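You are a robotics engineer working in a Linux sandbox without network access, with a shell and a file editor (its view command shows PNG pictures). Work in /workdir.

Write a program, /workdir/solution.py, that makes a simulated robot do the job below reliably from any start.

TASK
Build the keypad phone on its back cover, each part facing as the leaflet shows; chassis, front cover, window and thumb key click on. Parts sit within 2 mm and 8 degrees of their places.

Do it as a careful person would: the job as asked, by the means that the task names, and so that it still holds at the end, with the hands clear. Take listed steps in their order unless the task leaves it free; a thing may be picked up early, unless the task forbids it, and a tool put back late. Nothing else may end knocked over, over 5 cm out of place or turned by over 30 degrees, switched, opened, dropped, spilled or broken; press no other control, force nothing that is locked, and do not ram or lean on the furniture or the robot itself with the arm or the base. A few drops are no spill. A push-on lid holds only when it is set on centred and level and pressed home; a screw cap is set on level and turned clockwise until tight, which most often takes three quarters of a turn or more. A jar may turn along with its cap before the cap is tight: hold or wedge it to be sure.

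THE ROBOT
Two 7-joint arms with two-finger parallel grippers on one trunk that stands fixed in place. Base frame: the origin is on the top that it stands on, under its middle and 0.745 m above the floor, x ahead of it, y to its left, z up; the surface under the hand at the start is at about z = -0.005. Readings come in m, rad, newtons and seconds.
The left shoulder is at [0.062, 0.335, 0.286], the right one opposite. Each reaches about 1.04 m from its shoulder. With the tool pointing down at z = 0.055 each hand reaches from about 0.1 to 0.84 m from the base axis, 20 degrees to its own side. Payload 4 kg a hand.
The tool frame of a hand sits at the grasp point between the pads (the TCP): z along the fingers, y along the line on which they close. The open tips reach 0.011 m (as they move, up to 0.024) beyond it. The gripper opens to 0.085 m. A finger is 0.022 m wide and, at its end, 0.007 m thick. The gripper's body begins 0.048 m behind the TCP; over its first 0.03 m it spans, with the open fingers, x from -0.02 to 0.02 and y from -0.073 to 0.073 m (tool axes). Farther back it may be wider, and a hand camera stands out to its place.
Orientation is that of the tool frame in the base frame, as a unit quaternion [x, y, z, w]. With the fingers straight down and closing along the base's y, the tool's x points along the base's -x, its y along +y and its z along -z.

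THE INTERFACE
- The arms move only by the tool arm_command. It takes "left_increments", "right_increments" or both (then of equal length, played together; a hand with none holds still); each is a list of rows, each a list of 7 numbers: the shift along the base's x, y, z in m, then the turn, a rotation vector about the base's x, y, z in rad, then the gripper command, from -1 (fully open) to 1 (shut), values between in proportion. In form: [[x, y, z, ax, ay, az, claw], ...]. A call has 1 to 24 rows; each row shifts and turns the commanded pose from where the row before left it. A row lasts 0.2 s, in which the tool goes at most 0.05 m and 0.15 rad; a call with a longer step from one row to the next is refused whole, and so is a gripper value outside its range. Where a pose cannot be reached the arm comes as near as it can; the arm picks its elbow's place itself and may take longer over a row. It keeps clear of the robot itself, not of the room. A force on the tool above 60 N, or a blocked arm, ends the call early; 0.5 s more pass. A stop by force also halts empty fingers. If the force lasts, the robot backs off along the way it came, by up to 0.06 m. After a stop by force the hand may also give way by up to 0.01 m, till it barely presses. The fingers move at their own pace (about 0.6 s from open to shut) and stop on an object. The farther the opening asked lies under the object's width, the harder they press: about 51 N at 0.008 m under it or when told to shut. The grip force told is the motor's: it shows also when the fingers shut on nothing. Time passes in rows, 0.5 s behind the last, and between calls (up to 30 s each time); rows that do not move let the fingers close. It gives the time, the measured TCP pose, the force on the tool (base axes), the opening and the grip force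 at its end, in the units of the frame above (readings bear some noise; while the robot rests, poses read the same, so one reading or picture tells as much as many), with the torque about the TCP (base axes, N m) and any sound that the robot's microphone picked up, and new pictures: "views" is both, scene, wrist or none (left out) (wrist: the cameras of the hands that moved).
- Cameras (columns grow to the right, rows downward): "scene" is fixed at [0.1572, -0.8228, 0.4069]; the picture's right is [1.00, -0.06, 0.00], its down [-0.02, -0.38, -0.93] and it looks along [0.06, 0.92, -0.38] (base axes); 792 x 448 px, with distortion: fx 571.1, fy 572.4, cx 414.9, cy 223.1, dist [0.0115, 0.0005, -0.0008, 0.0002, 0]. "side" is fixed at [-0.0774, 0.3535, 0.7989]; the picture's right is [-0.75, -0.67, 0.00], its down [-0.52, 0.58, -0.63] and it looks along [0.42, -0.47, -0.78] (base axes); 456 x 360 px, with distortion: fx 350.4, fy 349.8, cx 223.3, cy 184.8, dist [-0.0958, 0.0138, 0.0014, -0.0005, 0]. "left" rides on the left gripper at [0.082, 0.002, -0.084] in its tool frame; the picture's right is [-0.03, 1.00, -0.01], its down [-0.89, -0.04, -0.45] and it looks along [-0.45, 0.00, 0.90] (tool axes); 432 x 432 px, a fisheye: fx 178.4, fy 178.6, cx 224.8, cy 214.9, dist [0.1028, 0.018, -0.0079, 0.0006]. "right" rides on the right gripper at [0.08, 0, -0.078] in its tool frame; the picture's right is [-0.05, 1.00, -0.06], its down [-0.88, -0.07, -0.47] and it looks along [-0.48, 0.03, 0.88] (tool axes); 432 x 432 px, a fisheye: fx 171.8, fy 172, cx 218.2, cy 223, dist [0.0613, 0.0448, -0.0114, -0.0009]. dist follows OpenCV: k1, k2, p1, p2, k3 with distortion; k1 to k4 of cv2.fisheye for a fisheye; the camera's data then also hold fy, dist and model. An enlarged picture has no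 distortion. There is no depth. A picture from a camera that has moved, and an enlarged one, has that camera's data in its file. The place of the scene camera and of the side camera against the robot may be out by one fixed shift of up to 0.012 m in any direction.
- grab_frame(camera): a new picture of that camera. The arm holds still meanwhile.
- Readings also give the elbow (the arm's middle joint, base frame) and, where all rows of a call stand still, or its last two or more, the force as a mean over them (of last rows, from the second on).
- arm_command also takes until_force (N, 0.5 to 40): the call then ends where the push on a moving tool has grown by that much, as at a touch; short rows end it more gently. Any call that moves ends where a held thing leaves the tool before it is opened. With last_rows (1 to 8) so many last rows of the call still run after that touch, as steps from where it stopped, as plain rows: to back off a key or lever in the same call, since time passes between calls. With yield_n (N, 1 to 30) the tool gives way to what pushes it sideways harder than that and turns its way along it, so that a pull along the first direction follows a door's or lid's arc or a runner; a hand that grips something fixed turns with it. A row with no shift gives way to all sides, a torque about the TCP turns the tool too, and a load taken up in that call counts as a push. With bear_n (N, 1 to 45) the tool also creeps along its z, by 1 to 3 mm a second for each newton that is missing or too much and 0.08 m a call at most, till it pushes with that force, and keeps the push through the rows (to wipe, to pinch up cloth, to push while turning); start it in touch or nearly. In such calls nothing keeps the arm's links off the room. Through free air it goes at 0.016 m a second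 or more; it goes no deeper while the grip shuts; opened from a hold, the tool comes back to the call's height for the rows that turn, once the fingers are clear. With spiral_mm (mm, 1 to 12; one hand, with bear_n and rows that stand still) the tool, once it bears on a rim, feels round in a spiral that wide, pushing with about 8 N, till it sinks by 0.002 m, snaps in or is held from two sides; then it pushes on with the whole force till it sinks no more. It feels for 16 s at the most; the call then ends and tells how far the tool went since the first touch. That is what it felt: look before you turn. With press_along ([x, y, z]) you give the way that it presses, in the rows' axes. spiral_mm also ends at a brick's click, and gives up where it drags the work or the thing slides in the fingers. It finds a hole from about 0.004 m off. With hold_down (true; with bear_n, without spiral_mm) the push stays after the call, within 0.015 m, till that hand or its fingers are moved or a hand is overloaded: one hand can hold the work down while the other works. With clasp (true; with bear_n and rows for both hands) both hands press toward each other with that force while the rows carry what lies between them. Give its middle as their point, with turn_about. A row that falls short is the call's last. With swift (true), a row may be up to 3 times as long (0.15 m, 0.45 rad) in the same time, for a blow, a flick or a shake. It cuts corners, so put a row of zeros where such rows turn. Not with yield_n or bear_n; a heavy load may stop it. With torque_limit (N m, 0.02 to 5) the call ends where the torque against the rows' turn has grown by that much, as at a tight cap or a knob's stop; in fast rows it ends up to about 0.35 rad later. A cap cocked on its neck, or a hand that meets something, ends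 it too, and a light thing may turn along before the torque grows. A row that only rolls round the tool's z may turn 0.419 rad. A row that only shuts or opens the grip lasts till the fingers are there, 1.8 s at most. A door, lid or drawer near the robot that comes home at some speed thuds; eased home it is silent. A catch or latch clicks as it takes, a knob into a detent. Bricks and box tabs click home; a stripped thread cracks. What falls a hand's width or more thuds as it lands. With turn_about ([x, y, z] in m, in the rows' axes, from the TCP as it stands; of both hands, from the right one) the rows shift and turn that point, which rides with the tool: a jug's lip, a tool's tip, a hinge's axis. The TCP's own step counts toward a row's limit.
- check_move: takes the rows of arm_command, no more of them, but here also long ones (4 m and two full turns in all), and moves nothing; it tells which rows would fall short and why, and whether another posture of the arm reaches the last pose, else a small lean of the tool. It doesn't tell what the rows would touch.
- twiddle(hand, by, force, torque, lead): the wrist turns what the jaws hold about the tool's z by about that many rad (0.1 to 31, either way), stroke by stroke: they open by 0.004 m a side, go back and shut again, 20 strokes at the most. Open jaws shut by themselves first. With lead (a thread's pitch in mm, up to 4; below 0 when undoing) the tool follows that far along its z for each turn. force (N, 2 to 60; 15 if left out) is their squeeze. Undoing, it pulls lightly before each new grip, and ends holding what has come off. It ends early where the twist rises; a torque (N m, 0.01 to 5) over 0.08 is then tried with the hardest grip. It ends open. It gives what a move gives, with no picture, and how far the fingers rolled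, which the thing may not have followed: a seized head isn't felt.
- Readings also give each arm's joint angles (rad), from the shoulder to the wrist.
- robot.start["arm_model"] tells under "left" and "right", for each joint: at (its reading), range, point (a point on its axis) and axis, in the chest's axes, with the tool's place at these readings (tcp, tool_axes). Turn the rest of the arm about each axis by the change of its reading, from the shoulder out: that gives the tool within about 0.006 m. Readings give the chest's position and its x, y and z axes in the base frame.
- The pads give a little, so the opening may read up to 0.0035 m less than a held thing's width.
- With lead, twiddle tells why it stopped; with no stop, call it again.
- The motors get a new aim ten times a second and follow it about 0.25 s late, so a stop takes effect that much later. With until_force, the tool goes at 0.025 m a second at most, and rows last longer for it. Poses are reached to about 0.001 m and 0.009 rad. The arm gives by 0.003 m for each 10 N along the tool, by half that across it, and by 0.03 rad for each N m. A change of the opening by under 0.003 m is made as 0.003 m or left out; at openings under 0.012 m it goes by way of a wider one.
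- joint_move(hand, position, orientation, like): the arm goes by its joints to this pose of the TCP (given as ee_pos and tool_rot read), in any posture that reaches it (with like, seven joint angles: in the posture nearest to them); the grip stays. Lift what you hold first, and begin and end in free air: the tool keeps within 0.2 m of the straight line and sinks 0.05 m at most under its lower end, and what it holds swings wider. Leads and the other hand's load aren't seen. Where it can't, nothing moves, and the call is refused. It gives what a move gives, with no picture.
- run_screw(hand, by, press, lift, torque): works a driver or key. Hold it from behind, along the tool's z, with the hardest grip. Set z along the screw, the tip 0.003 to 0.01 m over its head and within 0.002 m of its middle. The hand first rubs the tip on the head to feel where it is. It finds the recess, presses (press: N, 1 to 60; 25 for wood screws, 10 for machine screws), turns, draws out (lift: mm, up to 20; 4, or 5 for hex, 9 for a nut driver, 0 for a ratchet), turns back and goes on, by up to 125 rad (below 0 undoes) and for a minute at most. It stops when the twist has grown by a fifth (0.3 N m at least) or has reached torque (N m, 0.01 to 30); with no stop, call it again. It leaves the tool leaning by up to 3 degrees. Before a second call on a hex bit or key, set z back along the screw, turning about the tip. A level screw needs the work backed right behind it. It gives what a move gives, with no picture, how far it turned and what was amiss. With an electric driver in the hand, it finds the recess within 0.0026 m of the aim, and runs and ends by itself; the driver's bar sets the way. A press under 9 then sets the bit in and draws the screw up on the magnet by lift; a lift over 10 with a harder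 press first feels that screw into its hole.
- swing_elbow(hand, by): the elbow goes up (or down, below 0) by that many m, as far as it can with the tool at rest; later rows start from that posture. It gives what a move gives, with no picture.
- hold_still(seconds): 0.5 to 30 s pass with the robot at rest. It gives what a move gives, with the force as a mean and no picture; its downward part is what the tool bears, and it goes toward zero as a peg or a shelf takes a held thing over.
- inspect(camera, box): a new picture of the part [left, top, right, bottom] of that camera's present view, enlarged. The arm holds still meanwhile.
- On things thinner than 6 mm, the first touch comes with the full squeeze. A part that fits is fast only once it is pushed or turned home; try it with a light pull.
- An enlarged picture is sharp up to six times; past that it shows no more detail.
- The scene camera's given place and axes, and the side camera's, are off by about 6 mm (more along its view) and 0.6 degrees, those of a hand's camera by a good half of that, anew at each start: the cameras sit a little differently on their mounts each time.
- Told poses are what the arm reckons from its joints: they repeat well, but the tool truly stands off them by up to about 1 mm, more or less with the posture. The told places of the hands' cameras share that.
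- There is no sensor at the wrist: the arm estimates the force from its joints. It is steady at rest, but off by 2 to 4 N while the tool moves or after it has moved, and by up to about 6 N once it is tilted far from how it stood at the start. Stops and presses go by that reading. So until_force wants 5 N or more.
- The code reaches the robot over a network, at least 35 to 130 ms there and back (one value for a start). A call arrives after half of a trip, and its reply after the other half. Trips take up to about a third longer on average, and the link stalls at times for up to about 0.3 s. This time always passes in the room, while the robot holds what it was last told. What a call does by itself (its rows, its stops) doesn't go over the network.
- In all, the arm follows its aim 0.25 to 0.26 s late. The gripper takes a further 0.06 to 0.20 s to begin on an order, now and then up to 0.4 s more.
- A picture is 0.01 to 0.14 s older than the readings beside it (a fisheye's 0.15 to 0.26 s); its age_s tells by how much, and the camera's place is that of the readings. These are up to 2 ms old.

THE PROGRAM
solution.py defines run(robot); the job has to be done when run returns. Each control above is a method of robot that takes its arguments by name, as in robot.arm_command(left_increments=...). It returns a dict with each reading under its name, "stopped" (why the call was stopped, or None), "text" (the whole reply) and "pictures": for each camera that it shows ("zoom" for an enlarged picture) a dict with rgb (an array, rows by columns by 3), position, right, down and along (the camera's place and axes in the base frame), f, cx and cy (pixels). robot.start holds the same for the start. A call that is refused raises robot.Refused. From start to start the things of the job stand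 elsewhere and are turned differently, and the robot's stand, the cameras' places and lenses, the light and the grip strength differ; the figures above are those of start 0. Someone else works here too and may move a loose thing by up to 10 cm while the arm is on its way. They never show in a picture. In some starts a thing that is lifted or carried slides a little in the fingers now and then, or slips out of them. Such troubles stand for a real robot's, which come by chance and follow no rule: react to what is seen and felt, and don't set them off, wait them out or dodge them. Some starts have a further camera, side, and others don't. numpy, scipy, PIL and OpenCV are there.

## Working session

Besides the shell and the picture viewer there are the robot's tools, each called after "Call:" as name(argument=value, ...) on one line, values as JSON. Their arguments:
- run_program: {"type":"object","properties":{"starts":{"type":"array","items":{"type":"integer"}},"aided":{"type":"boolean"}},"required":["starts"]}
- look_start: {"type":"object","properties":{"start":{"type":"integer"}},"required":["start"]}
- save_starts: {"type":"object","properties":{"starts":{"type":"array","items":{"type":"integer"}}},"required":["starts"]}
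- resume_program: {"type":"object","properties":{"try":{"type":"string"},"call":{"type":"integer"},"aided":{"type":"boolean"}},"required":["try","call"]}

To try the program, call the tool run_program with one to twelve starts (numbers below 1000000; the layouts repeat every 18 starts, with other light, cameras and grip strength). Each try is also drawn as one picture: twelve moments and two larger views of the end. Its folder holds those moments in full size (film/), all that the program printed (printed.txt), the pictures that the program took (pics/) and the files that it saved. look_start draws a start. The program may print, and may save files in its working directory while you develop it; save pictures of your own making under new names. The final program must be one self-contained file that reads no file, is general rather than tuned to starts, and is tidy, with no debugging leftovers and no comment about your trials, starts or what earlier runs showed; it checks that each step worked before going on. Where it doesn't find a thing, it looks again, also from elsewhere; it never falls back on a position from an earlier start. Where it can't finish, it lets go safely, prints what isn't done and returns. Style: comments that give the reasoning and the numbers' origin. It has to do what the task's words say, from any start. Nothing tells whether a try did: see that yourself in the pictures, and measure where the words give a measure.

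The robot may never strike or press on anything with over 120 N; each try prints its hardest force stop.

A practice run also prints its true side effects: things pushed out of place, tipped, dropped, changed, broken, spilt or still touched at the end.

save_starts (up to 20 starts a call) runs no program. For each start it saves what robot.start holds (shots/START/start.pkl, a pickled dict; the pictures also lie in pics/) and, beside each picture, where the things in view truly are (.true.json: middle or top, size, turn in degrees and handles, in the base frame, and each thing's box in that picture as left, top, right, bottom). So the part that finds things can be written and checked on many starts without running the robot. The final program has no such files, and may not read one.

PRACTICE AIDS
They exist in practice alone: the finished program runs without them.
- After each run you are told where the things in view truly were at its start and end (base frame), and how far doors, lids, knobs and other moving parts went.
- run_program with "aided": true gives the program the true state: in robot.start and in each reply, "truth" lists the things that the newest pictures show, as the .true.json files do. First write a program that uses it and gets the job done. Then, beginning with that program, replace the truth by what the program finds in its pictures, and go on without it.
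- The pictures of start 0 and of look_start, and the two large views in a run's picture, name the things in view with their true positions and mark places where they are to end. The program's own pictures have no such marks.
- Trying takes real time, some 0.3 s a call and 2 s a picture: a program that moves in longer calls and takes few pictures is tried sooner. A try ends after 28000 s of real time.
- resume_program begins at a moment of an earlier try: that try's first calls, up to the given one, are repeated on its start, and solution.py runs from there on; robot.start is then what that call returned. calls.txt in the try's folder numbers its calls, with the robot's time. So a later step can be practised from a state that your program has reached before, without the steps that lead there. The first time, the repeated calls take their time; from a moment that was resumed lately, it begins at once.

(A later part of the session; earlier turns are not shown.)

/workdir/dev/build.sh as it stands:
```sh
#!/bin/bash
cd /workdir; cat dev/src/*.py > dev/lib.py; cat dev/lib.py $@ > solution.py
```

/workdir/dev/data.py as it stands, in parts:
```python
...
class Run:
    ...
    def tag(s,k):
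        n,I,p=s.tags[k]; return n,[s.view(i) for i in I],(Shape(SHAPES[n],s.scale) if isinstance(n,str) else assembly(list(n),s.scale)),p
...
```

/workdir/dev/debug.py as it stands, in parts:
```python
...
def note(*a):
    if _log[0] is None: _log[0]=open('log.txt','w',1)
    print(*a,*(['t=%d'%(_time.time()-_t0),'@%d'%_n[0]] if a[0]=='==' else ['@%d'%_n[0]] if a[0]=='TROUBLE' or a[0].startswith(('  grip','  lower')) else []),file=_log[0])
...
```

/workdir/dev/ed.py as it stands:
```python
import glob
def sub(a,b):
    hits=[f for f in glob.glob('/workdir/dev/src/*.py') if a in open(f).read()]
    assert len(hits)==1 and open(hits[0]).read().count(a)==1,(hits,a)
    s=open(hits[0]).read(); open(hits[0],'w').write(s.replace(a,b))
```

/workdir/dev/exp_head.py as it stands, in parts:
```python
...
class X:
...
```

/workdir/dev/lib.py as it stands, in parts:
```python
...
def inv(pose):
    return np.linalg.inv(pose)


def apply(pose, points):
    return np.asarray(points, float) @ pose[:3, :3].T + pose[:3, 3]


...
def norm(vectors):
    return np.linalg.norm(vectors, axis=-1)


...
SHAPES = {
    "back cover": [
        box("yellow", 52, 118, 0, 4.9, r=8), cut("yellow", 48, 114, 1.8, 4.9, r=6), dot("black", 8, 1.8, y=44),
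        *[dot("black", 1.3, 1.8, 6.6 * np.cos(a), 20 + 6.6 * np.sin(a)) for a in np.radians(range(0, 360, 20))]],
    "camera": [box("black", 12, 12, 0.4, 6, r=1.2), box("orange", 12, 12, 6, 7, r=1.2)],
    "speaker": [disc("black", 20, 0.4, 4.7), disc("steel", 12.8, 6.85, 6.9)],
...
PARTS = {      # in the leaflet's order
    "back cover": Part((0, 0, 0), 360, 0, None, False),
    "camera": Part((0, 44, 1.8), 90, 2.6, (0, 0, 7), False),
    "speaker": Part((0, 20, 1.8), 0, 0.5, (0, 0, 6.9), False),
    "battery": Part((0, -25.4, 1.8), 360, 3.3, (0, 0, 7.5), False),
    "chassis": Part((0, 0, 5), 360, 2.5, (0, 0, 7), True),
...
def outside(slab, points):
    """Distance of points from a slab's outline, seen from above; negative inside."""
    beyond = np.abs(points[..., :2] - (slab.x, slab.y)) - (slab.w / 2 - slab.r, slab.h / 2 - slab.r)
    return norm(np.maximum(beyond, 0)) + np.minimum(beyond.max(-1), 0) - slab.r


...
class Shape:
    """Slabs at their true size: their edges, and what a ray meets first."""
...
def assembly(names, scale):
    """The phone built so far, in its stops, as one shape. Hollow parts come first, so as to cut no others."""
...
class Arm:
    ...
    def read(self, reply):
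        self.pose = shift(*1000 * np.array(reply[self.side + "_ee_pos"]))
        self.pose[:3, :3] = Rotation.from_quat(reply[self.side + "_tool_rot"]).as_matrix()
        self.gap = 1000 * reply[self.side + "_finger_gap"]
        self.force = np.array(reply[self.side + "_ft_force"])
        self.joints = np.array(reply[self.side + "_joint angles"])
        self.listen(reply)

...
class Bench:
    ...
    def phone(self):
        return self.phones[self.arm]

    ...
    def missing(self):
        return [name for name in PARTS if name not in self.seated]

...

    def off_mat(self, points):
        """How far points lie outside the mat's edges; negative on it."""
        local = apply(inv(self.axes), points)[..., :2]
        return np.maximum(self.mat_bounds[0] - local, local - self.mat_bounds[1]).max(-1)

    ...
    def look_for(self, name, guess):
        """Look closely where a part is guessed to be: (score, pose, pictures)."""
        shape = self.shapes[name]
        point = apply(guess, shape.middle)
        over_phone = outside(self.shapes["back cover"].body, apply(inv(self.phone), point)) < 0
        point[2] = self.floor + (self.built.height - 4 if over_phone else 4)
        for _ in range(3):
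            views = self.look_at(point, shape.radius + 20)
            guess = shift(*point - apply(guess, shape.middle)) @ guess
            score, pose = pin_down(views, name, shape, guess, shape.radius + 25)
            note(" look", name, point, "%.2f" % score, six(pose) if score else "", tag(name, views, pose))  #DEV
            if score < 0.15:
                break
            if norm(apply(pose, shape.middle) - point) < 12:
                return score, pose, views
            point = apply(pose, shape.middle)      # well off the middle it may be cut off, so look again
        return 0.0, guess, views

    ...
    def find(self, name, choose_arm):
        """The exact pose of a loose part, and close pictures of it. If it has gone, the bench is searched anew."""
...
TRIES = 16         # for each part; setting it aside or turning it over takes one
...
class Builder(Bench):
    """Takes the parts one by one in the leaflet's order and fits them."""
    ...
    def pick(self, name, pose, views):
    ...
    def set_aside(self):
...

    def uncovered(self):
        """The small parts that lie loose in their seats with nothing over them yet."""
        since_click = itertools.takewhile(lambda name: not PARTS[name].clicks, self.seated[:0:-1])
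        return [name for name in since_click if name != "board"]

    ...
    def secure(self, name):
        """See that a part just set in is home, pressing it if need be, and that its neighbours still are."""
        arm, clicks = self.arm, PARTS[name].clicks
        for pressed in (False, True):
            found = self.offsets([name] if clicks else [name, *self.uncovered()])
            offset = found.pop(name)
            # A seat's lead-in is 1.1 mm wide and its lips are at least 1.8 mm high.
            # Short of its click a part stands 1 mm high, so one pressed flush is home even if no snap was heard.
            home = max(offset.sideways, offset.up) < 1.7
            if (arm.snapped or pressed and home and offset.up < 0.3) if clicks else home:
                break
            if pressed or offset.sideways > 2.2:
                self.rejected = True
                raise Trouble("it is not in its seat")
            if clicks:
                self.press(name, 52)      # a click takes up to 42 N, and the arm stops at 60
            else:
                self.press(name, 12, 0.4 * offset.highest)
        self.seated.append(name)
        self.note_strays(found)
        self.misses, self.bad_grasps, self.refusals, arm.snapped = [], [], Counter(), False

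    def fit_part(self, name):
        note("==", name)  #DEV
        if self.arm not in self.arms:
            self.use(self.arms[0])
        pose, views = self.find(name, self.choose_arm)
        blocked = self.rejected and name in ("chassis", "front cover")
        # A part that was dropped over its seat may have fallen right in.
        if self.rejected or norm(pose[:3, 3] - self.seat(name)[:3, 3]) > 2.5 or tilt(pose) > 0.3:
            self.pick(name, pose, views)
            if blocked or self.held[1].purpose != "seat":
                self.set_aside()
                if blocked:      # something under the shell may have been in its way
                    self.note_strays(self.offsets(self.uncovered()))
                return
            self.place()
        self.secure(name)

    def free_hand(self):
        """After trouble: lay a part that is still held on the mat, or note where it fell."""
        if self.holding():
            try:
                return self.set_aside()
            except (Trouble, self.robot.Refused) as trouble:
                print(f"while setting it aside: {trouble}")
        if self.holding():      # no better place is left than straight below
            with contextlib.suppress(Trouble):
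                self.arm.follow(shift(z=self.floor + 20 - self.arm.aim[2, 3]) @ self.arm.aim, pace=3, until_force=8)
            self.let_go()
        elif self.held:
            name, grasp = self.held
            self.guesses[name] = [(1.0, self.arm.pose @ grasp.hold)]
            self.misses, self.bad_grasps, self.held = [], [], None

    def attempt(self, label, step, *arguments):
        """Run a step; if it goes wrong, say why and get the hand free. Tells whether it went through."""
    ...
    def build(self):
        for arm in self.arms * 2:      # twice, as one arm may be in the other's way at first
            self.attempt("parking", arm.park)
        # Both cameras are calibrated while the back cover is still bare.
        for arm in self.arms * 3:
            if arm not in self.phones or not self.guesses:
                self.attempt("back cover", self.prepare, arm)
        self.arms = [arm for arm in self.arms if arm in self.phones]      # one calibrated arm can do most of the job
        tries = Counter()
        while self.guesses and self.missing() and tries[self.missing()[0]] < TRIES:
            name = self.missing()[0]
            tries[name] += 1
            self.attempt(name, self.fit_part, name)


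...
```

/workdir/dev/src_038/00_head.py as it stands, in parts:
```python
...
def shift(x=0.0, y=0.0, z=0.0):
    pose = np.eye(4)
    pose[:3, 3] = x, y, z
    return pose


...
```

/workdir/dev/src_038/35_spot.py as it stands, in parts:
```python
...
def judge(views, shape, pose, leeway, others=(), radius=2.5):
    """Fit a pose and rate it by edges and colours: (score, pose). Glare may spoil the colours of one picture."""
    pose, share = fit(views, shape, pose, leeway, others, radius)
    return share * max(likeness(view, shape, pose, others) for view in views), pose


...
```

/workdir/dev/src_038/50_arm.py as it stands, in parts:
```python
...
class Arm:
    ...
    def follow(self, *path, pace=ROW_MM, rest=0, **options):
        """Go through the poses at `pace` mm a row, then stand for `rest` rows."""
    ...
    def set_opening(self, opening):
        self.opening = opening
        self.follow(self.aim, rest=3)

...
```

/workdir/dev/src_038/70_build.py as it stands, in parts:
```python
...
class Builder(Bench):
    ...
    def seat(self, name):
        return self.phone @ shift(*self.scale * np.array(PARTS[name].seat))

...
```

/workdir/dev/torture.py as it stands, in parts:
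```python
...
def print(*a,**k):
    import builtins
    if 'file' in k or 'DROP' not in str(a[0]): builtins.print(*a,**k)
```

Call:
resume_program(try="039_start1038", call=531, aided=true)

```text
start 1038: the program ran to its end; ended at 853 s after 64 calls; force stops 0; side effects: kp front is still touched; picture: runs/049_start1038/film.png
truly, at the start (base frame, m): phone battery middle [0.173, 0.164, 0.005], turned -44.0 degrees; loudspeaker middle [0.138, 0.197, -0.002], turned -33.0 degrees; camera module middle [0.074, 0.252, 0.005], turned -46.0 degrees; buzzer motor middle [0.272, 0.035, -0.002], turned -60.0 degrees; earpiece middle [0.298, 0.007, -0.002], turned -46.0 degrees; main board middle [0.254, -0.073, 0.004], turned -59.0 degrees; screen module middle [0.277, -0.138, 0.003], turned -43.0 degrees; keypad middle [0.329, -0.102, 0.006], turned -46.0 degrees; chassis middle [0.029, 0.183, 0.001], turned -35.0 degrees; front cover middle [0.1, 0.087, 0.0], turned -52.0 degrees; screen window middle [0.312, -0.212, 0.003], turned -48.0 degrees; thumb key middle [0.368, -0.035, -0.003], turned 70.0 degrees; keypad phone leaflet middle [0.409, 0.177, 0.132], turned -44.0 degrees; back cover middle [0.176, 0.019, -0.002], turned -46.0 degrees
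truly, at the end (base frame, m): main board middle [0.169, 0.013, 0.009], turned -46.0 degrees; screen module middle [0.187, 0.029, 0.012], turned -47.0 degrees; keypad middle [0.152, -0.004, 0.014], turned -46.0 degrees; chassis middle [0.176, 0.019, 0.007], turned -46.0 degrees; front cover middle [0.174, 0.019, 0.018], turned -46.0 degrees; screen window middle [0.312, -0.212, 0.003], turned -48.0 degrees; thumb key middle [0.368, -0.035, -0.003], turned 70.0 degrees; back cover middle [0.176, 0.019, -0.002], turned -46.0 degrees; keypad phone leaflet middle [0.409, 0.177, 0.132], turned -44.0 degrees; green round plug middle [-0.124, 0.345, -0.004], turned -136.0 degrees
start [174.3  19.   34. ] [ 1.  -1.1 -0.6] 52.8 19.3   fro [174.  20.  16.] cha [176.  20.   7.]
right z axis [   0.    0. -100.] y axis [ 69. -72.   0.] [1.52, 0.625, 0.367, 2.131, -0.483, 0.463, -0.017]
0 [175.3  19.1  31.9]
1 [175.2  18.9  31.4]
2 [175.1  19.1  32.2]
3 [175.2  19.2  31.5]
4 [175.2  18.9  31.8]
5 [175.1  19.3  32.3]
6 [175.3  19.2  32.4]
7 [175.3  19.1  32.2]
8 [175.4  18.9  32.2]
9 [175.1  18.9  32.3]
10 [175.3  19.   32.9]
11 [175.1  19.2  32.7]
12 [175.5  19.1  33. ]
13 [175.4  19.1  32.7]
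14 [174.3  19.6  34.3]
15 [174.9  19.6  34.3]
```

```bash
cd /workdir && cat dev/exp_head.py > solution.py; cat >> solution.py <<'EOF'
def run(robot):
    x=X(robot,['earpiece','front cover','chassis','buzzer']); w=x.gap-2.7; c=1-2*w/85
    def step(dz,n=1,rest=1,dx=0,dy=0,**k): return robot.arm_command(right_increments=[[dx/1000/n,dy/1000/n,dz/1000/n,0,0,0,c]]*n+[[0]*6+[c]]*rest,**k)
    for i in range(16):
        r=step(-2); p=1000*np.array(r['right_ee_pos'])
        step(-2); step(2)
        r=step(26,6,views='both')
        T=r.get('truth') or []; T=T.values() if isinstance(T,dict) else T
        print(i,p,*['%s %s'%(w_[:3],1000*np.array(o.get('centre',o.get('middle')))) for w_ in ('earpiece','buzzer') for o in T if w_ in str(o.get('name'))])
        r=step(-18,4,2); z=1000*r['right_ee_pos'][2]
        step(round(34-z),3)
EOF
```

```text
(no output)
```

Call:
resume_program(try="039_start1038", call=531, aided=true)

```text
start 1038: the program ran to its end; ended at 909 s after 96 calls; force stops 0; side effects: kp front is still touched; picture: runs/050_start1038/film.png
truly, at the start (base frame, m): phone battery middle [0.173, 0.164, 0.005], turned -44.0 degrees; loudspeaker middle [0.138, 0.197, -0.002], turned -33.0 degrees; camera module middle [0.074, 0.252, 0.005], turned -46.0 degrees; buzzer motor middle [0.272, 0.035, -0.002], turned -60.0 degrees; earpiece middle [0.298, 0.007, -0.002], turned -46.0 degrees; main board middle [0.254, -0.073, 0.004], turned -59.0 degrees; screen module middle [0.277, -0.138, 0.003], turned -43.0 degrees; keypad middle [0.329, -0.102, 0.006], turned -46.0 degrees; chassis middle [0.029, 0.183, 0.001], turned -35.0 degrees; front cover middle [0.1, 0.087, 0.0], turned -52.0 degrees; screen window middle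 [0.312, -0.212, 0.003], turned -48.0 degrees; thumb key middle [0.368, -0.035, -0.003], turned 70.0 degrees; keypad phone leaflet middle [0.409, 0.177, 0.132], turned -44.0 degrees; back cover middle [0.176, 0.019, -0.002], turned -46.0 degrees
truly, at the end (base frame, m): main board middle [0.169, 0.013, 0.009], turned -46.0 degrees; screen module middle [0.186, 0.03, 0.012], turned -46.0 degrees; keypad middle [0.151, -0.003, 0.015], turned -46.0 degrees; chassis middle [0.176, 0.02, 0.007], turned -46.0 degrees; front cover middle [0.175, 0.02, 0.016], turned -46.0 degrees; screen window middle [0.312, -0.212, 0.003], turned -48.0 degrees; thumb key middle [0.368, -0.035, -0.003], turned 70.0 degrees; back cover middle [0.176, 0.02, -0.002], turned -46.0 degrees; keypad phone leaflet middle [0.409, 0.177, 0.132], turned -44.0 degrees; green round plug middle [-0.124, 0.345, -0.004], turned -136.0 degrees
start [174.3  19.   34. ] [ 1.  -1.1 -0.6] 52.8 19.3   fro [174.  20.  16.] cha [176.  20.   7.]
right z axis [   0.    0. -100.] y axis [ 69. -72.   0.] [1.52, 0.625, 0.367, 2.131, -0.483, 0.463, -0.017]
0 [175.3  19.1  31.9] ear [210.  48.  12.]
1 [174.5  19.7  33.6] ear [210.  48.  12.]
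2 [175.4  19.2  32.8] ear [210.  48.  12.]
3 [175.4  19.1  32.1] ear [209.  48.  12.]
4 [175.2  19.2  32. ] ear [207.  49.  12.]
5 [175.3  19.4  31.7] ear [207.  49.  12.]
6 [175.2  19.3  32.1] ear [207.  48.  12.]
7 [175.2  19.2  32.4] ear [206.  48.  12.]
8 [175.3  19.2  31.6] ear [206.  49.  12.]
9 [175.3  19.3  31.5] ear [205.  48.  13.]
10 [175.3  19.2  31.6] ear [206.  49.  12.]
11 [175.4  19.   31.9] ear [206.  49.  12.]
12 [175.2  19.1  31.7] ear [205.  49.  12.]
13 [175.1  19.1  31.5] ear [206.  49.  12.]
14 [175.1  19.2  31.7] ear [206.  49.  12.]
15 [175.3  19.2  32.2] ear [206.  49.  12.]
```

```bash
cd /workdir; cat dev/exp_head.py > solution.py; cat >> solution.py <<'EOF'
def run(robot):
    x=X(robot,['earpiece','front cover','chassis','buzzer']); w=x.gap-2.7; c=1-2*w/85
    def step(dz,n=1,rest=1,dx=0,dy=0,**k): return robot.arm_command(right_increments=[[dx/1000/n,dy/1000/n,dz/1000/n,0,0,0,c]]*n+[[0]*6+[c]]*rest,**k)
    def P(r): return np.r_[1000*np.array(r['right_ee_pos']),r['right_ft_force'][2]]
    for i in range(14):
        ps=[P(step(-1)) for _ in range(4)] if i<4 else [P(step(-2)) for _ in range(2)]
        step(2)
        r=step(26,6,views='both')
        T=r.get('truth') or []; T=T.values() if isinstance(T,dict) else T
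        e=[1000*np.array(o.get('centre',o.get('middle'))) for o in T if 'earpiece' in str(o.get('name'))]
        print(i,*ps[:2],*e)
        if e and e[0][0]<214: break
        r=step(-18,4,2); z=1000*r['right_ee_pos'][2]
        step(round(34-z),3)
EOF
```

```text
(no output)
```

Call:
resume_program(try="039_start1038", call=531, aided=true)

```text
start 1038: the program ran to its end; ended at 899 s after 92 calls; force stops 0; side effects: kp front is still touched; picture: runs/051_start1038/film.png
truly, at the start (base frame, m): phone battery middle [0.173, 0.164, 0.005], turned -44.0 degrees; loudspeaker middle [0.138, 0.197, -0.002], turned -33.0 degrees; camera module middle [0.074, 0.252, 0.005], turned -46.0 degrees; buzzer motor middle [0.272, 0.035, -0.002], turned -60.0 degrees; earpiece middle [0.298, 0.007, -0.002], turned -46.0 degrees; main board middle [0.254, -0.073, 0.004], turned -59.0 degrees; screen module middle [0.277, -0.138, 0.003], turned -43.0 degrees; keypad middle [0.329, -0.102, 0.006], turned -46.0 degrees; chassis middle [0.029, 0.183, 0.001], turned -35.0 degrees; front cover middle [0.1, 0.087, 0.0], turned -52.0 degrees; screen window middle [0.312, -0.212, 0.003], turned -48.0 degrees; thumb key middle [0.368, -0.035, -0.003], turned 70.0 degrees; keypad phone leaflet middle [0.409, 0.177, 0.132], turned -44.0 degrees; back cover middle [0.176, 0.019, -0.002], turned -46.0 degrees
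truly, at the end (base frame, m): main board middle [0.169, 0.013, 0.009], turned -46.0 degrees; screen module middle [0.186, 0.03, 0.012], turned -46.0 degrees; keypad middle [0.152, -0.004, 0.015], turned -46.0 degrees; chassis middle [0.176, 0.019, 0.007], turned -46.0 degrees; front cover middle [0.175, 0.019, 0.016], turned -46.0 degrees; screen window middle [0.312, -0.212, 0.003], turned -48.0 degrees; thumb key middle [0.368, -0.035, -0.003], turned 70.0 degrees; back cover middle [0.176, 0.019, -0.002], turned -46.0 degrees; keypad phone leaflet middle [0.409, 0.177, 0.132], turned -44.0 degrees; green round plug middle [-0.124, 0.345, -0.004], turned -136.0 degrees
start [174.3  19.   34. ] [ 1.  -1.1 -0.6] 52.8 19.3   fro [174.  20.  16.] cha [176.  20.   7.]
right z axis [   0.    0. -100.] y axis [ 69. -72.   0.] [1.52, 0.625, 0.367, 2.131, -0.483, 0.463, -0.017]
0 [175.4  19.1  32.8  -0.6] [175.   18.9  32.   -1.1] [217.  46.  10.]
1 [174.4  19.7  34.2   3.9] [174.3  19.7  33.8   4.2] [217.  46.  10.]
2 [175.5  19.3  32.3  -0.6] [175.5  19.3  31.8   1.1] [217.  46.  10.]
3 [175.4  19.1  33.   -0.3] [175.3  19.1  31.9  -0.9] [217.  46.  10.]
4 [175.3  19.   32.2   0.4] [175.2  19.2  31.1   4.1] [216.  46.  10.]
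5 [175.3  19.1  31.7   0.5] [175.3  19.1  31.3   4.8] [217.  46.  10.]
6 [175.3  19.3  31.3   0.2] [175.3  19.2  31.    3.7] [217.  46.  10.]
7 [175.2  19.   31.5   0.7] [175.2  19.   31.1   4.4] [217.  46.  10.]
8 [175.2  19.2  32.   -1.2] [175.2  19.1  31.1   2.7] [217.  46.  10.]
9 [175.2  19.2  32.3  -0.3] [175.2  19.2  31.    4.2] [217.  46.  10.]
10 [175.2  18.9  32.1  -0.5] [175.3  19.   31.4   1.6] [217.  46.  10.]
11 [175.3  19.1  31.9  -0.1] [175.4  19.1  31.3   2. ] [217.  46.  10.]
12 [175.5  19.2  31.8  -0.3] [175.1  19.3  31.2   3.4] [217.  46.  10.]
13 [175.2  19.   31.5  -0.1] [175.2  19.   31.2   4. ] [217.  46.  10.]
```

```bash
cd /workdir
cat > dev/_e.py <<'EOF'
from ed import sub
sub('''        It aims little deeper than the goal, in case the part is gone.
''','''        It aims little deeper than the goal, in case the part is gone, and goes at 5 mm a second, since a shell that
        meets its guides briskly can jolt the light parts out of their seats.
''')
sub('''            arm.follow(shift(z=-depth) @ top, pace=2, rest=1)''','''            arm.follow(shift(z=-depth) @ top, pace=1, rest=1)''')
sub('''        arm.set_opening(grasp.width + 4)
        arm.follow(shift(z=8) @ arm.aim @ shift(z=-8), pace=4)
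''','''        arm.set_opening(grasp.width + 4)
        # The board and the seats' lips are about that much wider than the part, so the fingers may sink onto
        # their edges and wedge. Opening again 2 mm up frees them before anything is lifted off its guides.
        arm.follow(shift(z=2) @ arm.aim, rest=1)
        note("  let go gap %.1f of %.1f" % (arm.gap, grasp.width + 4), arm.force)  #DEV
        arm.set_opening(grasp.width + 8)
        note("  wider gap %.1f of %.1f" % (arm.gap, grasp.width + 8), arm.force)  #DEV
        arm.follow(shift(z=6) @ arm.aim @ shift(z=-8), pace=4)
''')
sub('''        self.rejected = False       # whether the present part lies by its seat and would not go home
''','''        self.rejected = False       # whether the present part lies by its seat and would not go home
        self.in_the_way = []        # parts to take off the phone again before going on
''')
sub('''        """The small parts that lie loose in their seats with nothing over them yet."""
        since_click = itertools.takewhile(lambda name: not PARTS[name].clicks, self.seated[:0:-1])
        return [name for name in since_click if name != "board"]
''','''        """The parts that lie loose in their seats with no shell over them yet."""
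        return list(itertools.takewhile(lambda name: not PARTS[name].clicks, self.seated[:0:-1]))
''')
sub('''        for name, offset in found.items():
            if max(offset.sideways, offset.up) > 2.2:
                print(f"{name}: it has left its seat")
                self.guesses[name] = [(1.0, self.seat(name))]
                self.seated.remove(name)
''','''        strays = [name for name, offset in found.items() if max(offset.sideways, offset.up) > 2.2]
        if "board" in strays:
            self.in_the_way = [name for name in ("screen", "keypad") if name in self.seated]
        for name in dict.fromkeys(strays + self.in_the_way):
            print(f"{name}: it has left its seat")
            self.guesses[name] = [(1.0, self.seat(name))]
            self.seated.remove(name)
''')
EOF
cat dev/seat_test.py; cat dev/torture.py; sed -n 1,200p dev/data.py | grep -n "def \|class "
```

```text
from data import *
import re,collections
from multiprocessing import Pool
def one(d):
    R=Run(d.split('/')[-1]); out=[]; L=open(d+'/log.txt').read().split('\n')
    for i,l in enumerate(L):
        if l.startswith('TROUBLE battery it is not'): break
        if l.startswith('  look phone') and float(l.split()[2])>.2:
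            k=int(l.split('#')[1]); names,V,sh,phone=R.tag(k); name=re.match(r' +off ([a-z ]+) ',L[i+1])[1]
            shape=Shape(SHAPES[name],R.scale); seat=phone@shift(*R.scale*np.array(PARTS[name].seat))
            rest=[(assembly([o for o in names if o!=name],R.scale),phone)]
            lean=float(sys.argv[1])/shape.radius
            score,pose=judge(V,shape,seat,[1.5,1.5,1.5,lean,lean,0.08*(not shape.round)+.001],rest,3.5)
            mv=apply(pose,shape.points)-apply(seat,shape.points)
            out.append((name,d[-11:].replace('start',''),k,score,norm(mv[:,:2]).max(),mv[:,2].max()))
    return out
ds=[d for d in sorted(glob.glob('/workdir/runs/0*')) if int(d.split('/')[-1][:3]) not in(20,22) and int(d.split('/')[-1][:3])>=17 and glob.glob(d+'/meta.pkl')]
S=collections.defaultdict(list)
for o in Pool(2).map(one,ds):
    for r in o: S[r[0]].append(r)
for n,v in S.items():
    a=np.array([r[3:] for r in v]); print('%-11s'%n,len(v),'med',np.median(a,0),'min score %.2f'%a[:,0].min(),'|',*['%s#%d %.2f %.1f %.1f;'%r[1:] for r in sorted(v,key=lambda r:-max(r[4:]))[:4]])

_B=[None]; _rng=np.random.default_rng(); _drops=Counter()
_init=Builder.__init__
def _i(s,r): _init(s,r); _B[0]=s
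Builder.__init__=_i
_follow=Arm.follow
def _f(s,*path,pace=Arm.ROW_MM,rest=0,**o):
    b=_B[0]
    if b and b.held and b.holding() and pace in (8,20) and _drops[b.held[0]]<2 and _rng.random()<(.4 if pace==20 else .06):
        rows=[]
        for start,goal in zip([s.aim,*path],path):
            row=s.row(start,goal); count=max(1,int(np.ceil(max(1000*norm(row[:3])/pace,norm(row[3:6])/s.ROW_RAD))))
            rows+=[[*(row[:6]/count).tolist(),float(row[6])] for _ in range(count)]
        k=int(len(rows)*_rng.random()**.6); rows=(rows+[[0]*6+[rows[0][6]] for _ in range(2)])[:k+2]
        for r in rows[k:]: r[6]=1-2*(b.held[1].width+4)/85
        for i in range(0,len(rows),24):
            rep=s.robot.arm_command(**{s.side+'_increments':rows[i:i+24]}); s.read(rep)
            if rep['stopped']: break
        s.aim=s.pose; _drops[b.held[0]]+=1
        raise Trouble('DROP %s'%np.round(apply(inv(b.phone),s.pose[:3,3])))
    return _follow(s,*path,pace=pace,rest=rest,**o)
Arm.follow=_f
def print(*a,**k):
    import builtins
    if 'file' in k or 'DROP' not in str(a[0]): builtins.print(*a,**k)
4:def load(l):
11:def tpose(t):
14:def grid(ims,cols,f='/tmp/m.png',sc=1):
21:def draw(v,things,others=(),k=1,crop=None,txt=None):
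32:def load5(i):
36:def report(v):
46:def loadrun(r):
52:def label(im,t):
54:def calibrated(l):
59:def maps(D,pitch=1.):
67:class Run:
68:    def __init__(s,r):
70:    def view(s,i):
72:    def tag(s,k):
74:    def show(s,k,crop=None):
76:def replay(r,side='right',first=0,n=26):
81:    def view(i,gap): a.gap=gap; return View(dict(json.load(open(F[i][:-3]+'json')),rgb=np.ascontiguousarray(cv2.imread(F[i])[...,::-1])),a)
```

```bash
cd /workdir && cat >> dev/_e.py <<'EOF'
sub('''        blocked = self.rejected and name in ("chassis", "front cover")
''','''        blocked = self.rejected and not self.shapes[name].small and self.uncovered()
''')
sub('''# something under the shell may have been in its way''','''# something under the part may have been in its way''')
sub('''    def free_hand(self):
''','''    def take_off(self, name):
        note("== off", name)  #DEV
        self.pick(name, *self.find(name, self.choose_arm))
        self.set_aside()
        self.in_the_way.remove(name)

    def free_hand(self):
''')
sub('''        while self.guesses and self.missing() and tries[self.missing()[0]] < TRIES:
            name = self.missing()[0]
            tries[name] += 1
            self.attempt(name, self.fit_part, name)
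''','''        while self.guesses and self.missing():
            name = (self.in_the_way + self.missing())[0]
            tries[name] += 1
            if tries[name] > TRIES:
                return
            self.attempt(name, self.take_off if self.in_the_way else self.fit_part, name)
''')
EOF
dev/py dev/_e.py && cat dev/src/*.py > dev/lib.py
cat > dev/board_test.py <<'EOF'
from data import *
import re,collections
from multiprocessing import Pool
def one(d):
    R=Run(d.split('/')[-1]); out=[]; L=open(d+'/log.txt').read().split('\n')
    for i,l in enumerate(L):
        if l.startswith('TROUBLE battery it is not'): break
        if l.startswith('  look phone') and float(l.split()[2])>.2:
            k=int(l.split('#')[1]); names,V,sh,phone=R.tag(k); name='board'
            if 'keypad' not in names or 'front cover' in names: continue
            shape=Shape(SHAPES[name],R.scale); seat=phone@shift(*R.scale*np.array(PARTS[name].seat))
            rest=[(assembly([o for o in names if o!=name],R.scale),phone)]
            lean=1.5/shape.radius
            score,pose=judge(V,shape,seat,[1.5,1.5,1.5,lean,lean,0.08],rest,3.5)
            mv=apply(pose,shape.points)-apply(seat,shape.points)
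            out.append(('screen' in names,d[-11:].replace('start',''),k,score,norm(mv[:,:2]).max(),mv[:,2].max()))
    return out
ds=[d for d in sorted(glob.glob('/workdir/runs/0*')) if int(d.split('/')[-1][:3])>=28 and glob.glob(d+'/meta.pkl')]
S=collections.defaultdict(list)
for o in Pool(2).map(one,ds):
    for r in o: S[r[0]].append(r)
for n,v in S.items():
    a=np.array([r[3:] for r in v]); print(n,len(v),'med',np.median(a,0),'low scores',np.sort(a[:,0])[:6],'|',*['%s#%d %.2f %.1f %.1f;'%r[1:] for r in sorted(v,key=lambda r:-max(r[4:]))[:5]])
EOF
time dev/py dev/board_test.py; cat dev/src/35_spot.py | sed -n '/^def likeness/,$p'
```

```text
False 27 med [0.41 0.42 0.5 ] low scores [0.31 0.32 0.35 0.36 0.37 0.37] | 36_102#131 0.48 0.6 1.1; 029_44#56 0.37 0.5 1.0; 029_40#56 0.40 0.6 0.9; 35_138#59 0.52 0.7 0.8; 35_129#60 0.38 0.2 0.8;
True 27 med [0.21 0.57 0.23] low scores [0.13 0.17 0.18 0.18 0.18 0.19] | 34_118#66 0.32 2.1 3.5; 029_48#83 0.22 2.2 3.1; 34_177#62 0.19 1.7 3.0; 34_128#63 0.21 1.9 1.9; 028_32#81 0.27 1.7 1.5;
def likeness(view, shape, pose, others=()):
    """From 0 to 1: how far the picture shows the shape's colours where its top faces should be."""
    pixels = view.project(apply(pose, shape.points))
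    pixels = np.stack(np.meshgrid(*np.linspace(pixels.min(0), pixels.max(0), 60).T), axis=-1).reshape(-1, 2)
    hits = cast([(shape, pose), *others, *hand_things(view)], view.pose[:3, 3], view.rays(pixels))
    colours = sample(view.rgb, pixels)
    shown = view.covers(pixels) & (hits.face >= 0) & (hits.face < 99) & (hits.upright == (abs(pose[2, 2]) < 0.5))
    masks = {m: shown & (hits.material == m) for m in np.unique(hits.material[shown]) if MATERIALS[m] != "clear"}
    if not masks:
        return 0.0
    alike = [resemblance(tone(np.median(colours[mask], axis=0)), material) for material, mask in masks.items()]
    return float(np.exp(np.average(np.log(alike), weights=[mask.sum() ** 0.25 for mask in masks.values()])))


def closed_floor(view, pose):
    """Whether a cover is the back one.

    The front cover has the same outline and colour, but the ground shows through four fifths of its middle strip.
    The covers' yellowness is 4 or more, that of the mat and of the table under 1.
    """
    strip = apply(pose, [(x, y, 2) for x in (-6, 0, 6) for y in range(-36, 37, 4)])
    yellowness = tone(sample(view.rgb, view.project(strip)))[:, 2]
    return np.percentile(yellowness, 30) > 2.3


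def ways_to_lie(name):
    """(turn, period) for each outline that a lying part may show. Only the small parts tumble when they fall."""
    ways = [(np.eye(4), PARTS[name].period)]
    if name in ("camera", "earpiece", "speaker"):
        ways += [(turn(x=np.pi), PARTS[name].period), (turn(x=np.pi / 2), 360)]
    if name == "buzzer":
        ways += [(turn(x=np.pi / 2), 180)]
    if name == "earpiece":
        ways += [(turn(y=np.pi / 2), 180)]
    return ways


def search(view, name, shape, count):
    """Likely poses of a part in an overhead picture, as (score, pose), judged by pattern, edges and colours."""
    found = []
    for k, (lying, period) in enumerate(ways_to_lie(name)):
        for score, pose in spot(view, shape, lying, period, count if k == 0 else 3):
            pose, share = fit([view], shape, pose, [2, 2, 5, 0.03, 0.03, 0.08], radius=3)
            # The plain other faces are easily mistaken, and seldom up.
            found.append((np.sqrt(score * share * likeness(view, shape, pose)) * (0.7 if k else 1), pose))
    return found


def judge(views, shape, pose, leeway, others=(), radius=2.5):
    """Fit a pose and rate it by edges and colours: (score, pose). Glare may spoil the colours of one picture."""
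    pose, share = fit(views, shape, pose, leeway, others, radius)
    return share * max(likeness(view, shape, pose, others) for view in views), pose


def best_of(scored):
    return max(scored, key=lambda item: item[0], default=(0.0, None))


def pin_down(views, name, shape, guess, radius):
    """The score and exact pose of a part within `radius` of a guess, from close pictures."""
    leeway = [2, 2, 2, 0.1, 0.1, 0.08]
    point, guesses = apply(guess, shape.middle), [guess]
    for view in views:
        flat = overhead([view], point[:2] - radius, point[:2] + radius, point[2] + shape.height / 2, 0.5)
        guesses += [pose for way in ways_to_lie(name) for _, pose in spot(flat, shape, *way, 2)]
    fits = [judge(views, shape, align(views, shape, guess, (6, 6, 14))[0], leeway) for guess in guesses]
    # A plain underside has fewer edges to miss, so it has to win clearly.
    score, pose = max(fits, key=lambda item: item[0] * (0.75 if item[1][2, 2] < -0.5 else 1), default=(0.0, None))
    if pose is None:
        return score, pose
    middle = shift(*apply(pose, shape.middle))

    def level(pose):
        up = pose[:3, np.argmax(np.abs(pose[2, :3]))]
        axis = np.cross(up * np.sign(up[2]), (0, 0, 1))
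        return middle @ turn(*unit(axis) * np.arcsin(norm(axis))) @ inv(middle) @ pose

    def best_turn(pose, leeway):
        """Parts that are nearly square or nearly symmetric also match a quarter or half turn off."""
        turns = [pose @ turn(z=np.radians(angle)) for angle in range(0, PARTS[name].period or 1, 90)]
        return best_of(judge(views, shape, align(views, shape, turned, (4, 4, 8))[0], leeway) for turned in turns)

    flat_score, flat = best_turn(level(pose), [2, 2, 2, 0.003, 0.003, 0.08])
    if flat_score < max(0.5, 0.93 * score):
        # It may lean on its block or on the phone: try slopes of 14, 29 and 43 degrees all round.
        slopes = [middle @ turn(*axis) @ inv(middle) @ flat for angle in (0.25, 0.5, 0.75) for axis in ring(0, angle)]
        slopes = sorted((align(views, shape, slope, (4, 4, 6)) for slope in slopes), key=lambda item: -item[1])
        score, pose = best_of([(score, pose), *(judge(views, shape, slope, leeway) for slope, _ in slopes[:4])])
        score, pose = best_of([(score, pose), best_turn(pose, leeway)])
    return (flat_score, flat) if flat_score >= 0.9 * score else (score, pose)


def convincing(name, shape, score, pose, guess):
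    """Whether a match is clearly the part, which scores about 0.6. Blocks and keys pass for a small part up to 0.4."""
    tumbled, expected = tilt(pose) > 0.9, tilt(guess) > 0.9
    if shape.round and abs(pose[2, 2]) < 0.7 and expected:      # a disc on its rim mirrors the mat and shows few edges
        return score > 0.25
    if name == "camera" and tumbled and not expected:      # an empty block looks just like its underside
        return False
    return score > (0.42 if shape.small and name != "earpiece" else 0.32)


def mismatch(views, shape, pose):
    """How far the hues on all of a shape's faces are from those in the pictures."""
    misses = []
    for view in views:
        pixels = view.project(apply(pose, shape.points))
        pixels = np.stack(np.meshgrid(*np.linspace(pixels.min(0), pixels.max(0), 60).T), axis=-1).reshape(-1, 2)
        hits = cast([(shape, pose)], view.pose[:3, 3], view.rays(pixels))
        miss = norm((tone(sample(view.rgb, pixels)) - tone(PALETTE[hits.material]))[:, 1:])
        misses.extend(miss[hits.face >= 0])
    return np.mean(misses)


def right_way_round(views, name, shape, pose, scale):
    """The pose as it is, or with top and underside swapped. A part on its side has to be pictured from both of them."""
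    on_side = abs(pose[2, 2]) < 0.7 and shape.small
    if not on_side and name not in TELLTALES:
        return pose
    steepest = np.eye(3)[np.argmax(np.abs(pose[2, :2]))]
    ways = [pose, pose @ shift(z=shape.body.z0 + shape.body.z1) @ turn(*np.pi * steepest)]
    if on_side:
        ways = [fit(views, shape, way, [1, 1, 1, 0.003, 0.003, 0.05])[0] for way in ways]
    if name not in TELLTALES:
        note(" sides", [mismatch(views, shape, way) for way in ways])  #DEV
        return min(ways, key=lambda way: mismatch(views, shape, way))
    telltale = Shape([TELLTALES[name]], scale)
    ways.sort(key=lambda way: apply(way, telltale.height * UP)[2])
    under, over = (fit(views, telltale, way, [0.7] * 3 + [0.01] * 3, radius=1.5)[1] for way in ways)
    note(" telltale %.2f %.2f" % (under, over))  #DEV
    # In sight, most of its rim is found; lying underneath, next to none.
    return ways[over > (under if on_side else 0.25)]


def held_pose(view, shape, hold, others):
    """Where a part sits in the fingers now: (score, pose in the tool frame, whether it has slid).

    The pads leave it free only to shift along their faces and to swing about the closing line.
    """
    pose = view.tool @ hold
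    still, score = fit([view], shape, pose, [0.3, 0.3, 0.2, 0.004, 0.008, 0.004], others, 1.2, view.tool)
    middle = placed(view.tool, apply(pose, shape.middle))
    swung = [middle @ turn(y=angle) @ inv(middle) @ pose for angle in np.linspace(-0.3, 0.3, 7)]
    swung = [align([view], shape, guess, (8, 0, 4), others, view.tool) for guess in swung]
    swung.sort(key=lambda item: -item[1])
    slid_score, slid = best_of(fit([view], shape, guess, [1, 0.3, 1, 0.004, 0.05, 0.004], others, 2, view.tool)[::-1]
                               for guess, _ in swung[:3])
    moved = norm(view.project(apply(slid, shape.points)) - view.project(apply(still, shape.points))).max()
    moved *= norm(middle[:3, 3] - view.pose[:3, 3]) / view.focal[0]
    note("  held %.2f" % score, six(inv(middle) @ still @ inv(pose) @ middle), "slid %.2f %.1f" % (slid_score, moved), six(inv(middle) @ slid @ inv(pose) @ middle))  #DEV
    # Edges of the phone behind it can pass for the part's, so a slide has to win clearly and keep the hues.
    clearly = slid_score > max((2 if shape.small else 1.3) * score, 0.45)
    if clearly and moved > 1 and mismatch([view], shape, slid) < mismatch([view], shape, still) + 0.2:
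        return slid_score, inv(view.tool) @ slid, True
    return score, inv(view.tool) @ still, False


def mat_like(rgb, mat):
    """Where colours have the hue of the mat, which shadows deepen a little; blocks and table are grey."""
    hue = tone(mat)[1:]
    return norm(tone(rgb)[..., 1:] - 1.15 * hue) < 0.65 * norm(hue)


real	0m17.474s
user	0m29.963s
sys	0m0.495s
```

```bash
cd /workdir && cat > dev/_e.py <<'EOF'
from ed import sub
sub('''    def uncovered(self):
        """The parts that lie loose in their seats with no shell over them yet."""
        return list(itertools.takewhile(lambda name: not PARTS[name].clicks, self.seated[:0:-1]))
''','''    def uncovered(self, newcomer=None):
        """The parts that lie loose in their seats with no shell over them. The screen hides too much of the board."""
        since_click = itertools.takewhile(lambda name: not PARTS[name].clicks, self.seated[:0:-1])
        return [name for name in since_click if name != "board" or "screen" not in (newcomer, *self.seated)]
''')
sub('''[name, *self.uncovered()])''','''[name, *self.uncovered(name)])''')
sub('''        if "board" in strays:
            self.in_the_way = [name for name in ("screen", "keypad") if name in self.seated]
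        for name in dict.fromkeys(strays + self.in_the_way):
            print(f"{name}: it has left its seat")
''','''        if "board" in strays:
            self.in_the_way = ["screen", "keypad"]
        for name in [name for name in self.seated if name in strays + self.in_the_way]:
            print(f"{name}: it has to be fitted again")
''')
sub('''        note("== off", name)  #DEV
        self.pick(name, *self.find(name, self.choose_arm))
        self.set_aside()
''','''        note("== off", name)  #DEV
        pose, views = self.find(name, self.choose_arm)
        if self.over_phone(pose[:3, 3]):
            self.pick(name, pose, views)
            self.set_aside()
''')
sub('''        over_phone = outside(self.shapes["back cover"].body, apply(inv(self.phone), point)) < 0
        point[2] = self.floor + (self.built.height - 4 if over_phone else 4)
''','''        point[2] = self.floor + (self.built.height - 4 if self.over_phone(point) else 4)
''')
sub('''    def off_mat(self, points):
''','''    def over_phone(self, point):
        return outside(self.shapes["back cover"].body, apply(inv(self.phone), point)) < 0

    def off_mat(self, points):
''')
EOF
dev/py dev/_e.py && cat dev/src/*.py > dev/lib.py
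cat > dev/torture2.py <<'EOF'

_done=[False]
_let_go=Builder.let_go
def _lg(s):
    name,grasp=s.held; arm=s.arm
    if name=='screen' and not _done[0] and s.over_phone(arm.pose[:3,3]):
        _done[0]=True
        s.guesses[name] = [(1.0, arm.pose @ grasp.hold)]
        s.misses, s.bad_grasps, s.held = [], [], None
        w=44*s.scale
        arm.set_opening(w+4); arm.follow(shift(z=-2.5)@arm.aim,rest=2); arm.set_opening(w-1)
        side=np.random.default_rng().choice([-3,3])*s.phone[:3,1]
        try:
            arm.follow(shift(z=8)@arm.aim,shift(*side)@shift(z=8)@arm.aim,pace=3,rest=1)
        except Trouble as t: print(t)
        arm.set_opening(w+5); arm.follow(shift(z=12)@arm.aim,pace=4)
        print('BOARD LIFTED')
        return
    return _let_go(s)
Builder.let_go=_lg
EOF
dev/build.sh dev/debug.py dev/torture2.py; python3 -m py_compile solution.py
```

```text
(no output)
```

Call:
run_program(starts=[1039,1038,58,61])

```text
start 1039: the program ran to its end; ended at 1008 s after 751 calls; force stops 0; side effects: none; picture: runs/052_start1039/film.png
truly, at the start (base frame, m): phone battery middle [0.293, 0.098, 0.011], turned -91.0 degrees; loudspeaker middle [0.175, 0.18, 0.004], turned -67.0 degrees; camera module middle [0.314, 0.233, 0.011], turned -96.0 degrees; buzzer motor middle [0.264, -0.064, 0.003], turned -110.0 degrees; earpiece middle [0.253, -0.181, 0.003], turned -71.0 degrees; main board middle [0.159, -0.105, 0.01], turned -90.0 degrees; screen module middle [0.132, -0.25, 0.01], turned -93.0 degrees; keypad middle [0.209, -0.176, 0.012], turned -103.0 degrees; chassis middle [0.213, 0.309, 0.006], turned 146.0 degrees; front cover middle [0.176, 0.088, 0.006], turned -103.0 degrees; screen window middle [0.14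, -0.177, 0.009], turned -88.0 degrees; thumb key middle [0.257, -0.252, 0.003], turned 4.0 degrees; keypad phone leaflet middle [0.476, 0.02, 0.119], turned -90.0 degrees; back cover middle [0.203, 0.005, 0.004], turned -96.0 degrees
truly, at the end (base frame, m): phone battery middle [0.178, 0.008, 0.006], turned -96.0 degrees; loudspeaker middle [0.223, 0.003, 0.006], turned -73.0 degrees; camera module middle [0.247, 0.001, 0.006], turned -96.0 degrees; buzzer motor middle [0.251, 0.014, 0.016], turned -26.0 degrees; earpiece middle [0.249, -0.008, 0.016], turned -95.0 degrees; main board middle [0.194, 0.006, 0.015], turned -96.0 degrees; screen module middle [0.218, 0.004, 0.018], turned -96.0 degrees; keypad middle [0.17, 0.008, 0.02], turned -95.0 degrees; chassis middle [0.203, 0.005, 0.012], turned -95.0 degrees; front cover middle [0.203, 0.005, 0.018], turned -95.0 degrees; screen window middle [0.218, 0.004, 0.024], turned -95.0 degrees; thumb key middle [0.181, 0.007, 0.025], turned -2.0 degrees
BOARD LIFTED
screen: it is not in its seat
board: it has to be fitted again
keypad: it has to be fitted again
The phone is built.

start 1038: the program ran to its end; ended at 1073 s after 722 calls; force stops 0; side effects: none; picture: runs/052_start1038/film.png
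truly, at the start (base frame, m): phone battery middle [0.173, 0.164, 0.005], turned -44.0 degrees; loudspeaker middle [0.138, 0.197, -0.002], turned -33.0 degrees; camera module middle [0.074, 0.252, 0.005], turned -46.0 degrees; buzzer motor middle [0.272, 0.035, -0.002], turned -60.0 degrees; earpiece middle [0.298, 0.007, -0.002], turned -46.0 degrees; main board middle [0.254, -0.073, 0.004], turned -59.0 degrees; screen module middle [0.277, -0.138, 0.003], turned -43.0 degrees; keypad middle [0.329, -0.102, 0.006], turned -46.0 degrees; chassis middle [0.029, 0.183, 0.001], turned -35.0 degrees; front cover middle [0.1, 0.087, 0.0], turned -52.0 degrees; screen window middle [0.312, -0.212, 0.003], turned -48.0 degrees; thumb key middle [0.368, -0.035, -0.003], turned 70.0 degrees; keypad phone leaflet middle [0.409, 0.177, 0.132], turned -44.0 degrees; back cover middle [0.176, 0.019, -0.002], turned -46.0 degrees
truly, at the end (base frame, m): phone battery middle [0.158, 0.003, 0.0], turned -47.0 degrees; loudspeaker middle [0.191, 0.033, 0.0], turned 10.0 degrees; camera module middle [0.209, 0.05, 0.0], turned -47.0 degrees; buzzer motor middle [0.202, 0.061, 0.01], turned 30.0 degrees; earpiece middle [0.218, 0.045, 0.01], turned -47.0 degrees; main board middle [0.17, 0.013, 0.009], turned -47.0 degrees; screen module middle [0.187, 0.029, 0.012], turned -47.0 degrees; keypad middle [0.152, -0.004, 0.014], turned -47.0 degrees; chassis middle [0.177, 0.02, 0.007], turned -47.0 degrees; front cover middle [0.177, 0.02, 0.012], turned -47.0 degrees; screen window middle [0.188, 0.03, 0.018], turned -47.0 degrees; thumb key middle [0.16, 0.004, 0.019], turned 53.0 degrees
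stopped in row 3 (right hand): the held thing left the tool; the commanded pose is now the measured one
BOARD LIFTED
thumb key: it has been moved
The phone is built.

start 58: the program ran to its end; ended at 779 s after 599 calls; force stops 0; side effects: none; picture: runs/052_start58/film.png
truly, at the start (base frame, m): phone battery middle [0.389, 0.164, 0.01], turned -92.0 degrees; loudspeaker middle [0.353, 0.236, 0.003], turned -72.0 degrees; camera module middle [0.37, 0.291, 0.01], turned -84.0 degrees; buzzer motor middle [0.395, -0.058, 0.002], turned -105.0 degrees; earpiece middle [0.393, -0.121, 0.002], turned -100.0 degrees; main board middle [0.287, -0.067, 0.009], turned -76.0 degrees; screen module middle [0.258, -0.157, 0.009], turned -74.0 degrees; keypad middle [0.342, -0.153, 0.011], turned -84.0 degrees; chassis middle [0.24, 0.312, 0.006], turned -104.0 degrees; front cover middle [0.257, 0.176, 0.005], turned 97.0 degrees; screen window middle [0.272, -0.241, 0.008], turned -89.0 degrees; thumb key middle [0.37, -0.214, 0.002], turned 46.0 degrees; keypad phone leaflet middle [0.548, 0.035, 0.121], turned -87.0 degrees; wiring chart middle [0.54, 0.725, 0.222], turned -84.0 degrees; back cover middle [0.304, 0.038, 0.003], turned -84.0 degrees; green round plug middle [0.271, 0.479, 0.0], turned -174.0 degrees
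truly, at the end (base frame, m): phone battery middle [0.278, 0.035, 0.005], turned -84.0 degrees; loudspeaker middle [0.325, 0.039, 0.005], turned -66.0 degrees; camera module middle [0.349, 0.042, 0.005], turned -84.0 degrees; buzzer motor middle [0.351, 0.056, 0.015], turned 173.0 degrees; earpiece middle [0.353, 0.033, 0.015], turned -84.0 degrees; main board middle [0.295, 0.036, 0.014], turned -84.0 degrees; screen module middle [0.32, 0.038, 0.017], turned -84.0 degrees; keypad middle [0.27, 0.033, 0.019], turned -84.0 degrees; chassis middle [0.304, 0.037, 0.011], turned -84.0 degrees; front cover middle [0.304, 0.037, 0.017], turned -84.0 degrees; screen window middle [0.32, 0.039, 0.023], turned -84.0 degrees; thumb key middle [0.282, 0.034, 0.024], turned 51.0 degrees
stopped in row 3 (right hand): the held thing left the tool; the commanded pose is now the measured one
BOARD LIFTED
The phone is built.

start 61: the program ran to its end; ended at 807 s after 638 calls; force stops 0; side effects: none; picture: runs/052_start61/film.png
truly, at the start (base frame, m): phone battery middle [0.374, 0.14, 0.01], turned -84.0 degrees; loudspeaker middle [0.336, 0.187, 0.003], turned -86.0 degrees; camera module middle [0.367, 0.201, 0.01], turned -93.0 degrees; buzzer motor middle [0.394, -0.052, 0.009], turned -84.0 degrees; earpiece middle [0.4, -0.103, 0.009], turned -84.0 degrees; main board middle [0.305, -0.063, 0.009], turned -77.0 degrees; screen module middle [0.269, -0.146, 0.008], turned -84.0 degrees; keypad middle [0.34, -0.181, 0.004], turned -89.0 degrees; chassis middle [0.276, 0.105, 0.006], turned -75.0 degrees; front cover middle [0.266, 0.257, 0.005], turned 152.0 degrees; screen window middle [0.283, -0.206, 0.007], turned -81.0 degrees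; thumb key middle [0.364, -0.105, 0.002], turned -151.0 degrees; keypad phone leaflet middle [0.542, 0.07, 0.125], turned -85.0 degrees; back cover middle [0.302, 0.033, 0.003], turned -84.0 degrees; green round plug middle [0.266, 0.475, 0.001], turned -174.0 degrees
truly, at the end (base frame, m): phone battery middle [0.279, 0.031, 0.005], turned -85.0 degrees; loudspeaker middle [0.32, 0.034, 0.005], turned -78.0 degrees; main board middle [0.294, 0.032, 0.013], turned -84.0 degrees; screen module middle [0.316, 0.033, 0.016], turned -84.0 degrees; keypad middle [0.271, 0.03, 0.018], turned -84.0 degrees; chassis middle [0.302, 0.033, 0.011], turned -84.0 degrees; front cover middle [0.302, 0.033, 0.016], turned -85.0 degrees; screen window middle [0.316, 0.034, 0.021], turned -86.0 degrees; thumb key middle [0.282, 0.031, 0.022], turned -146.0 degrees
screen: stopped in row 7 (left hand): the held thing left the tool; the commanded pose is now the measured one
BOARD LIFTED
window: stopped in row 8 (right hand): the held thing left the tool; the commanded pose is now the measured one
The phone is built.
```

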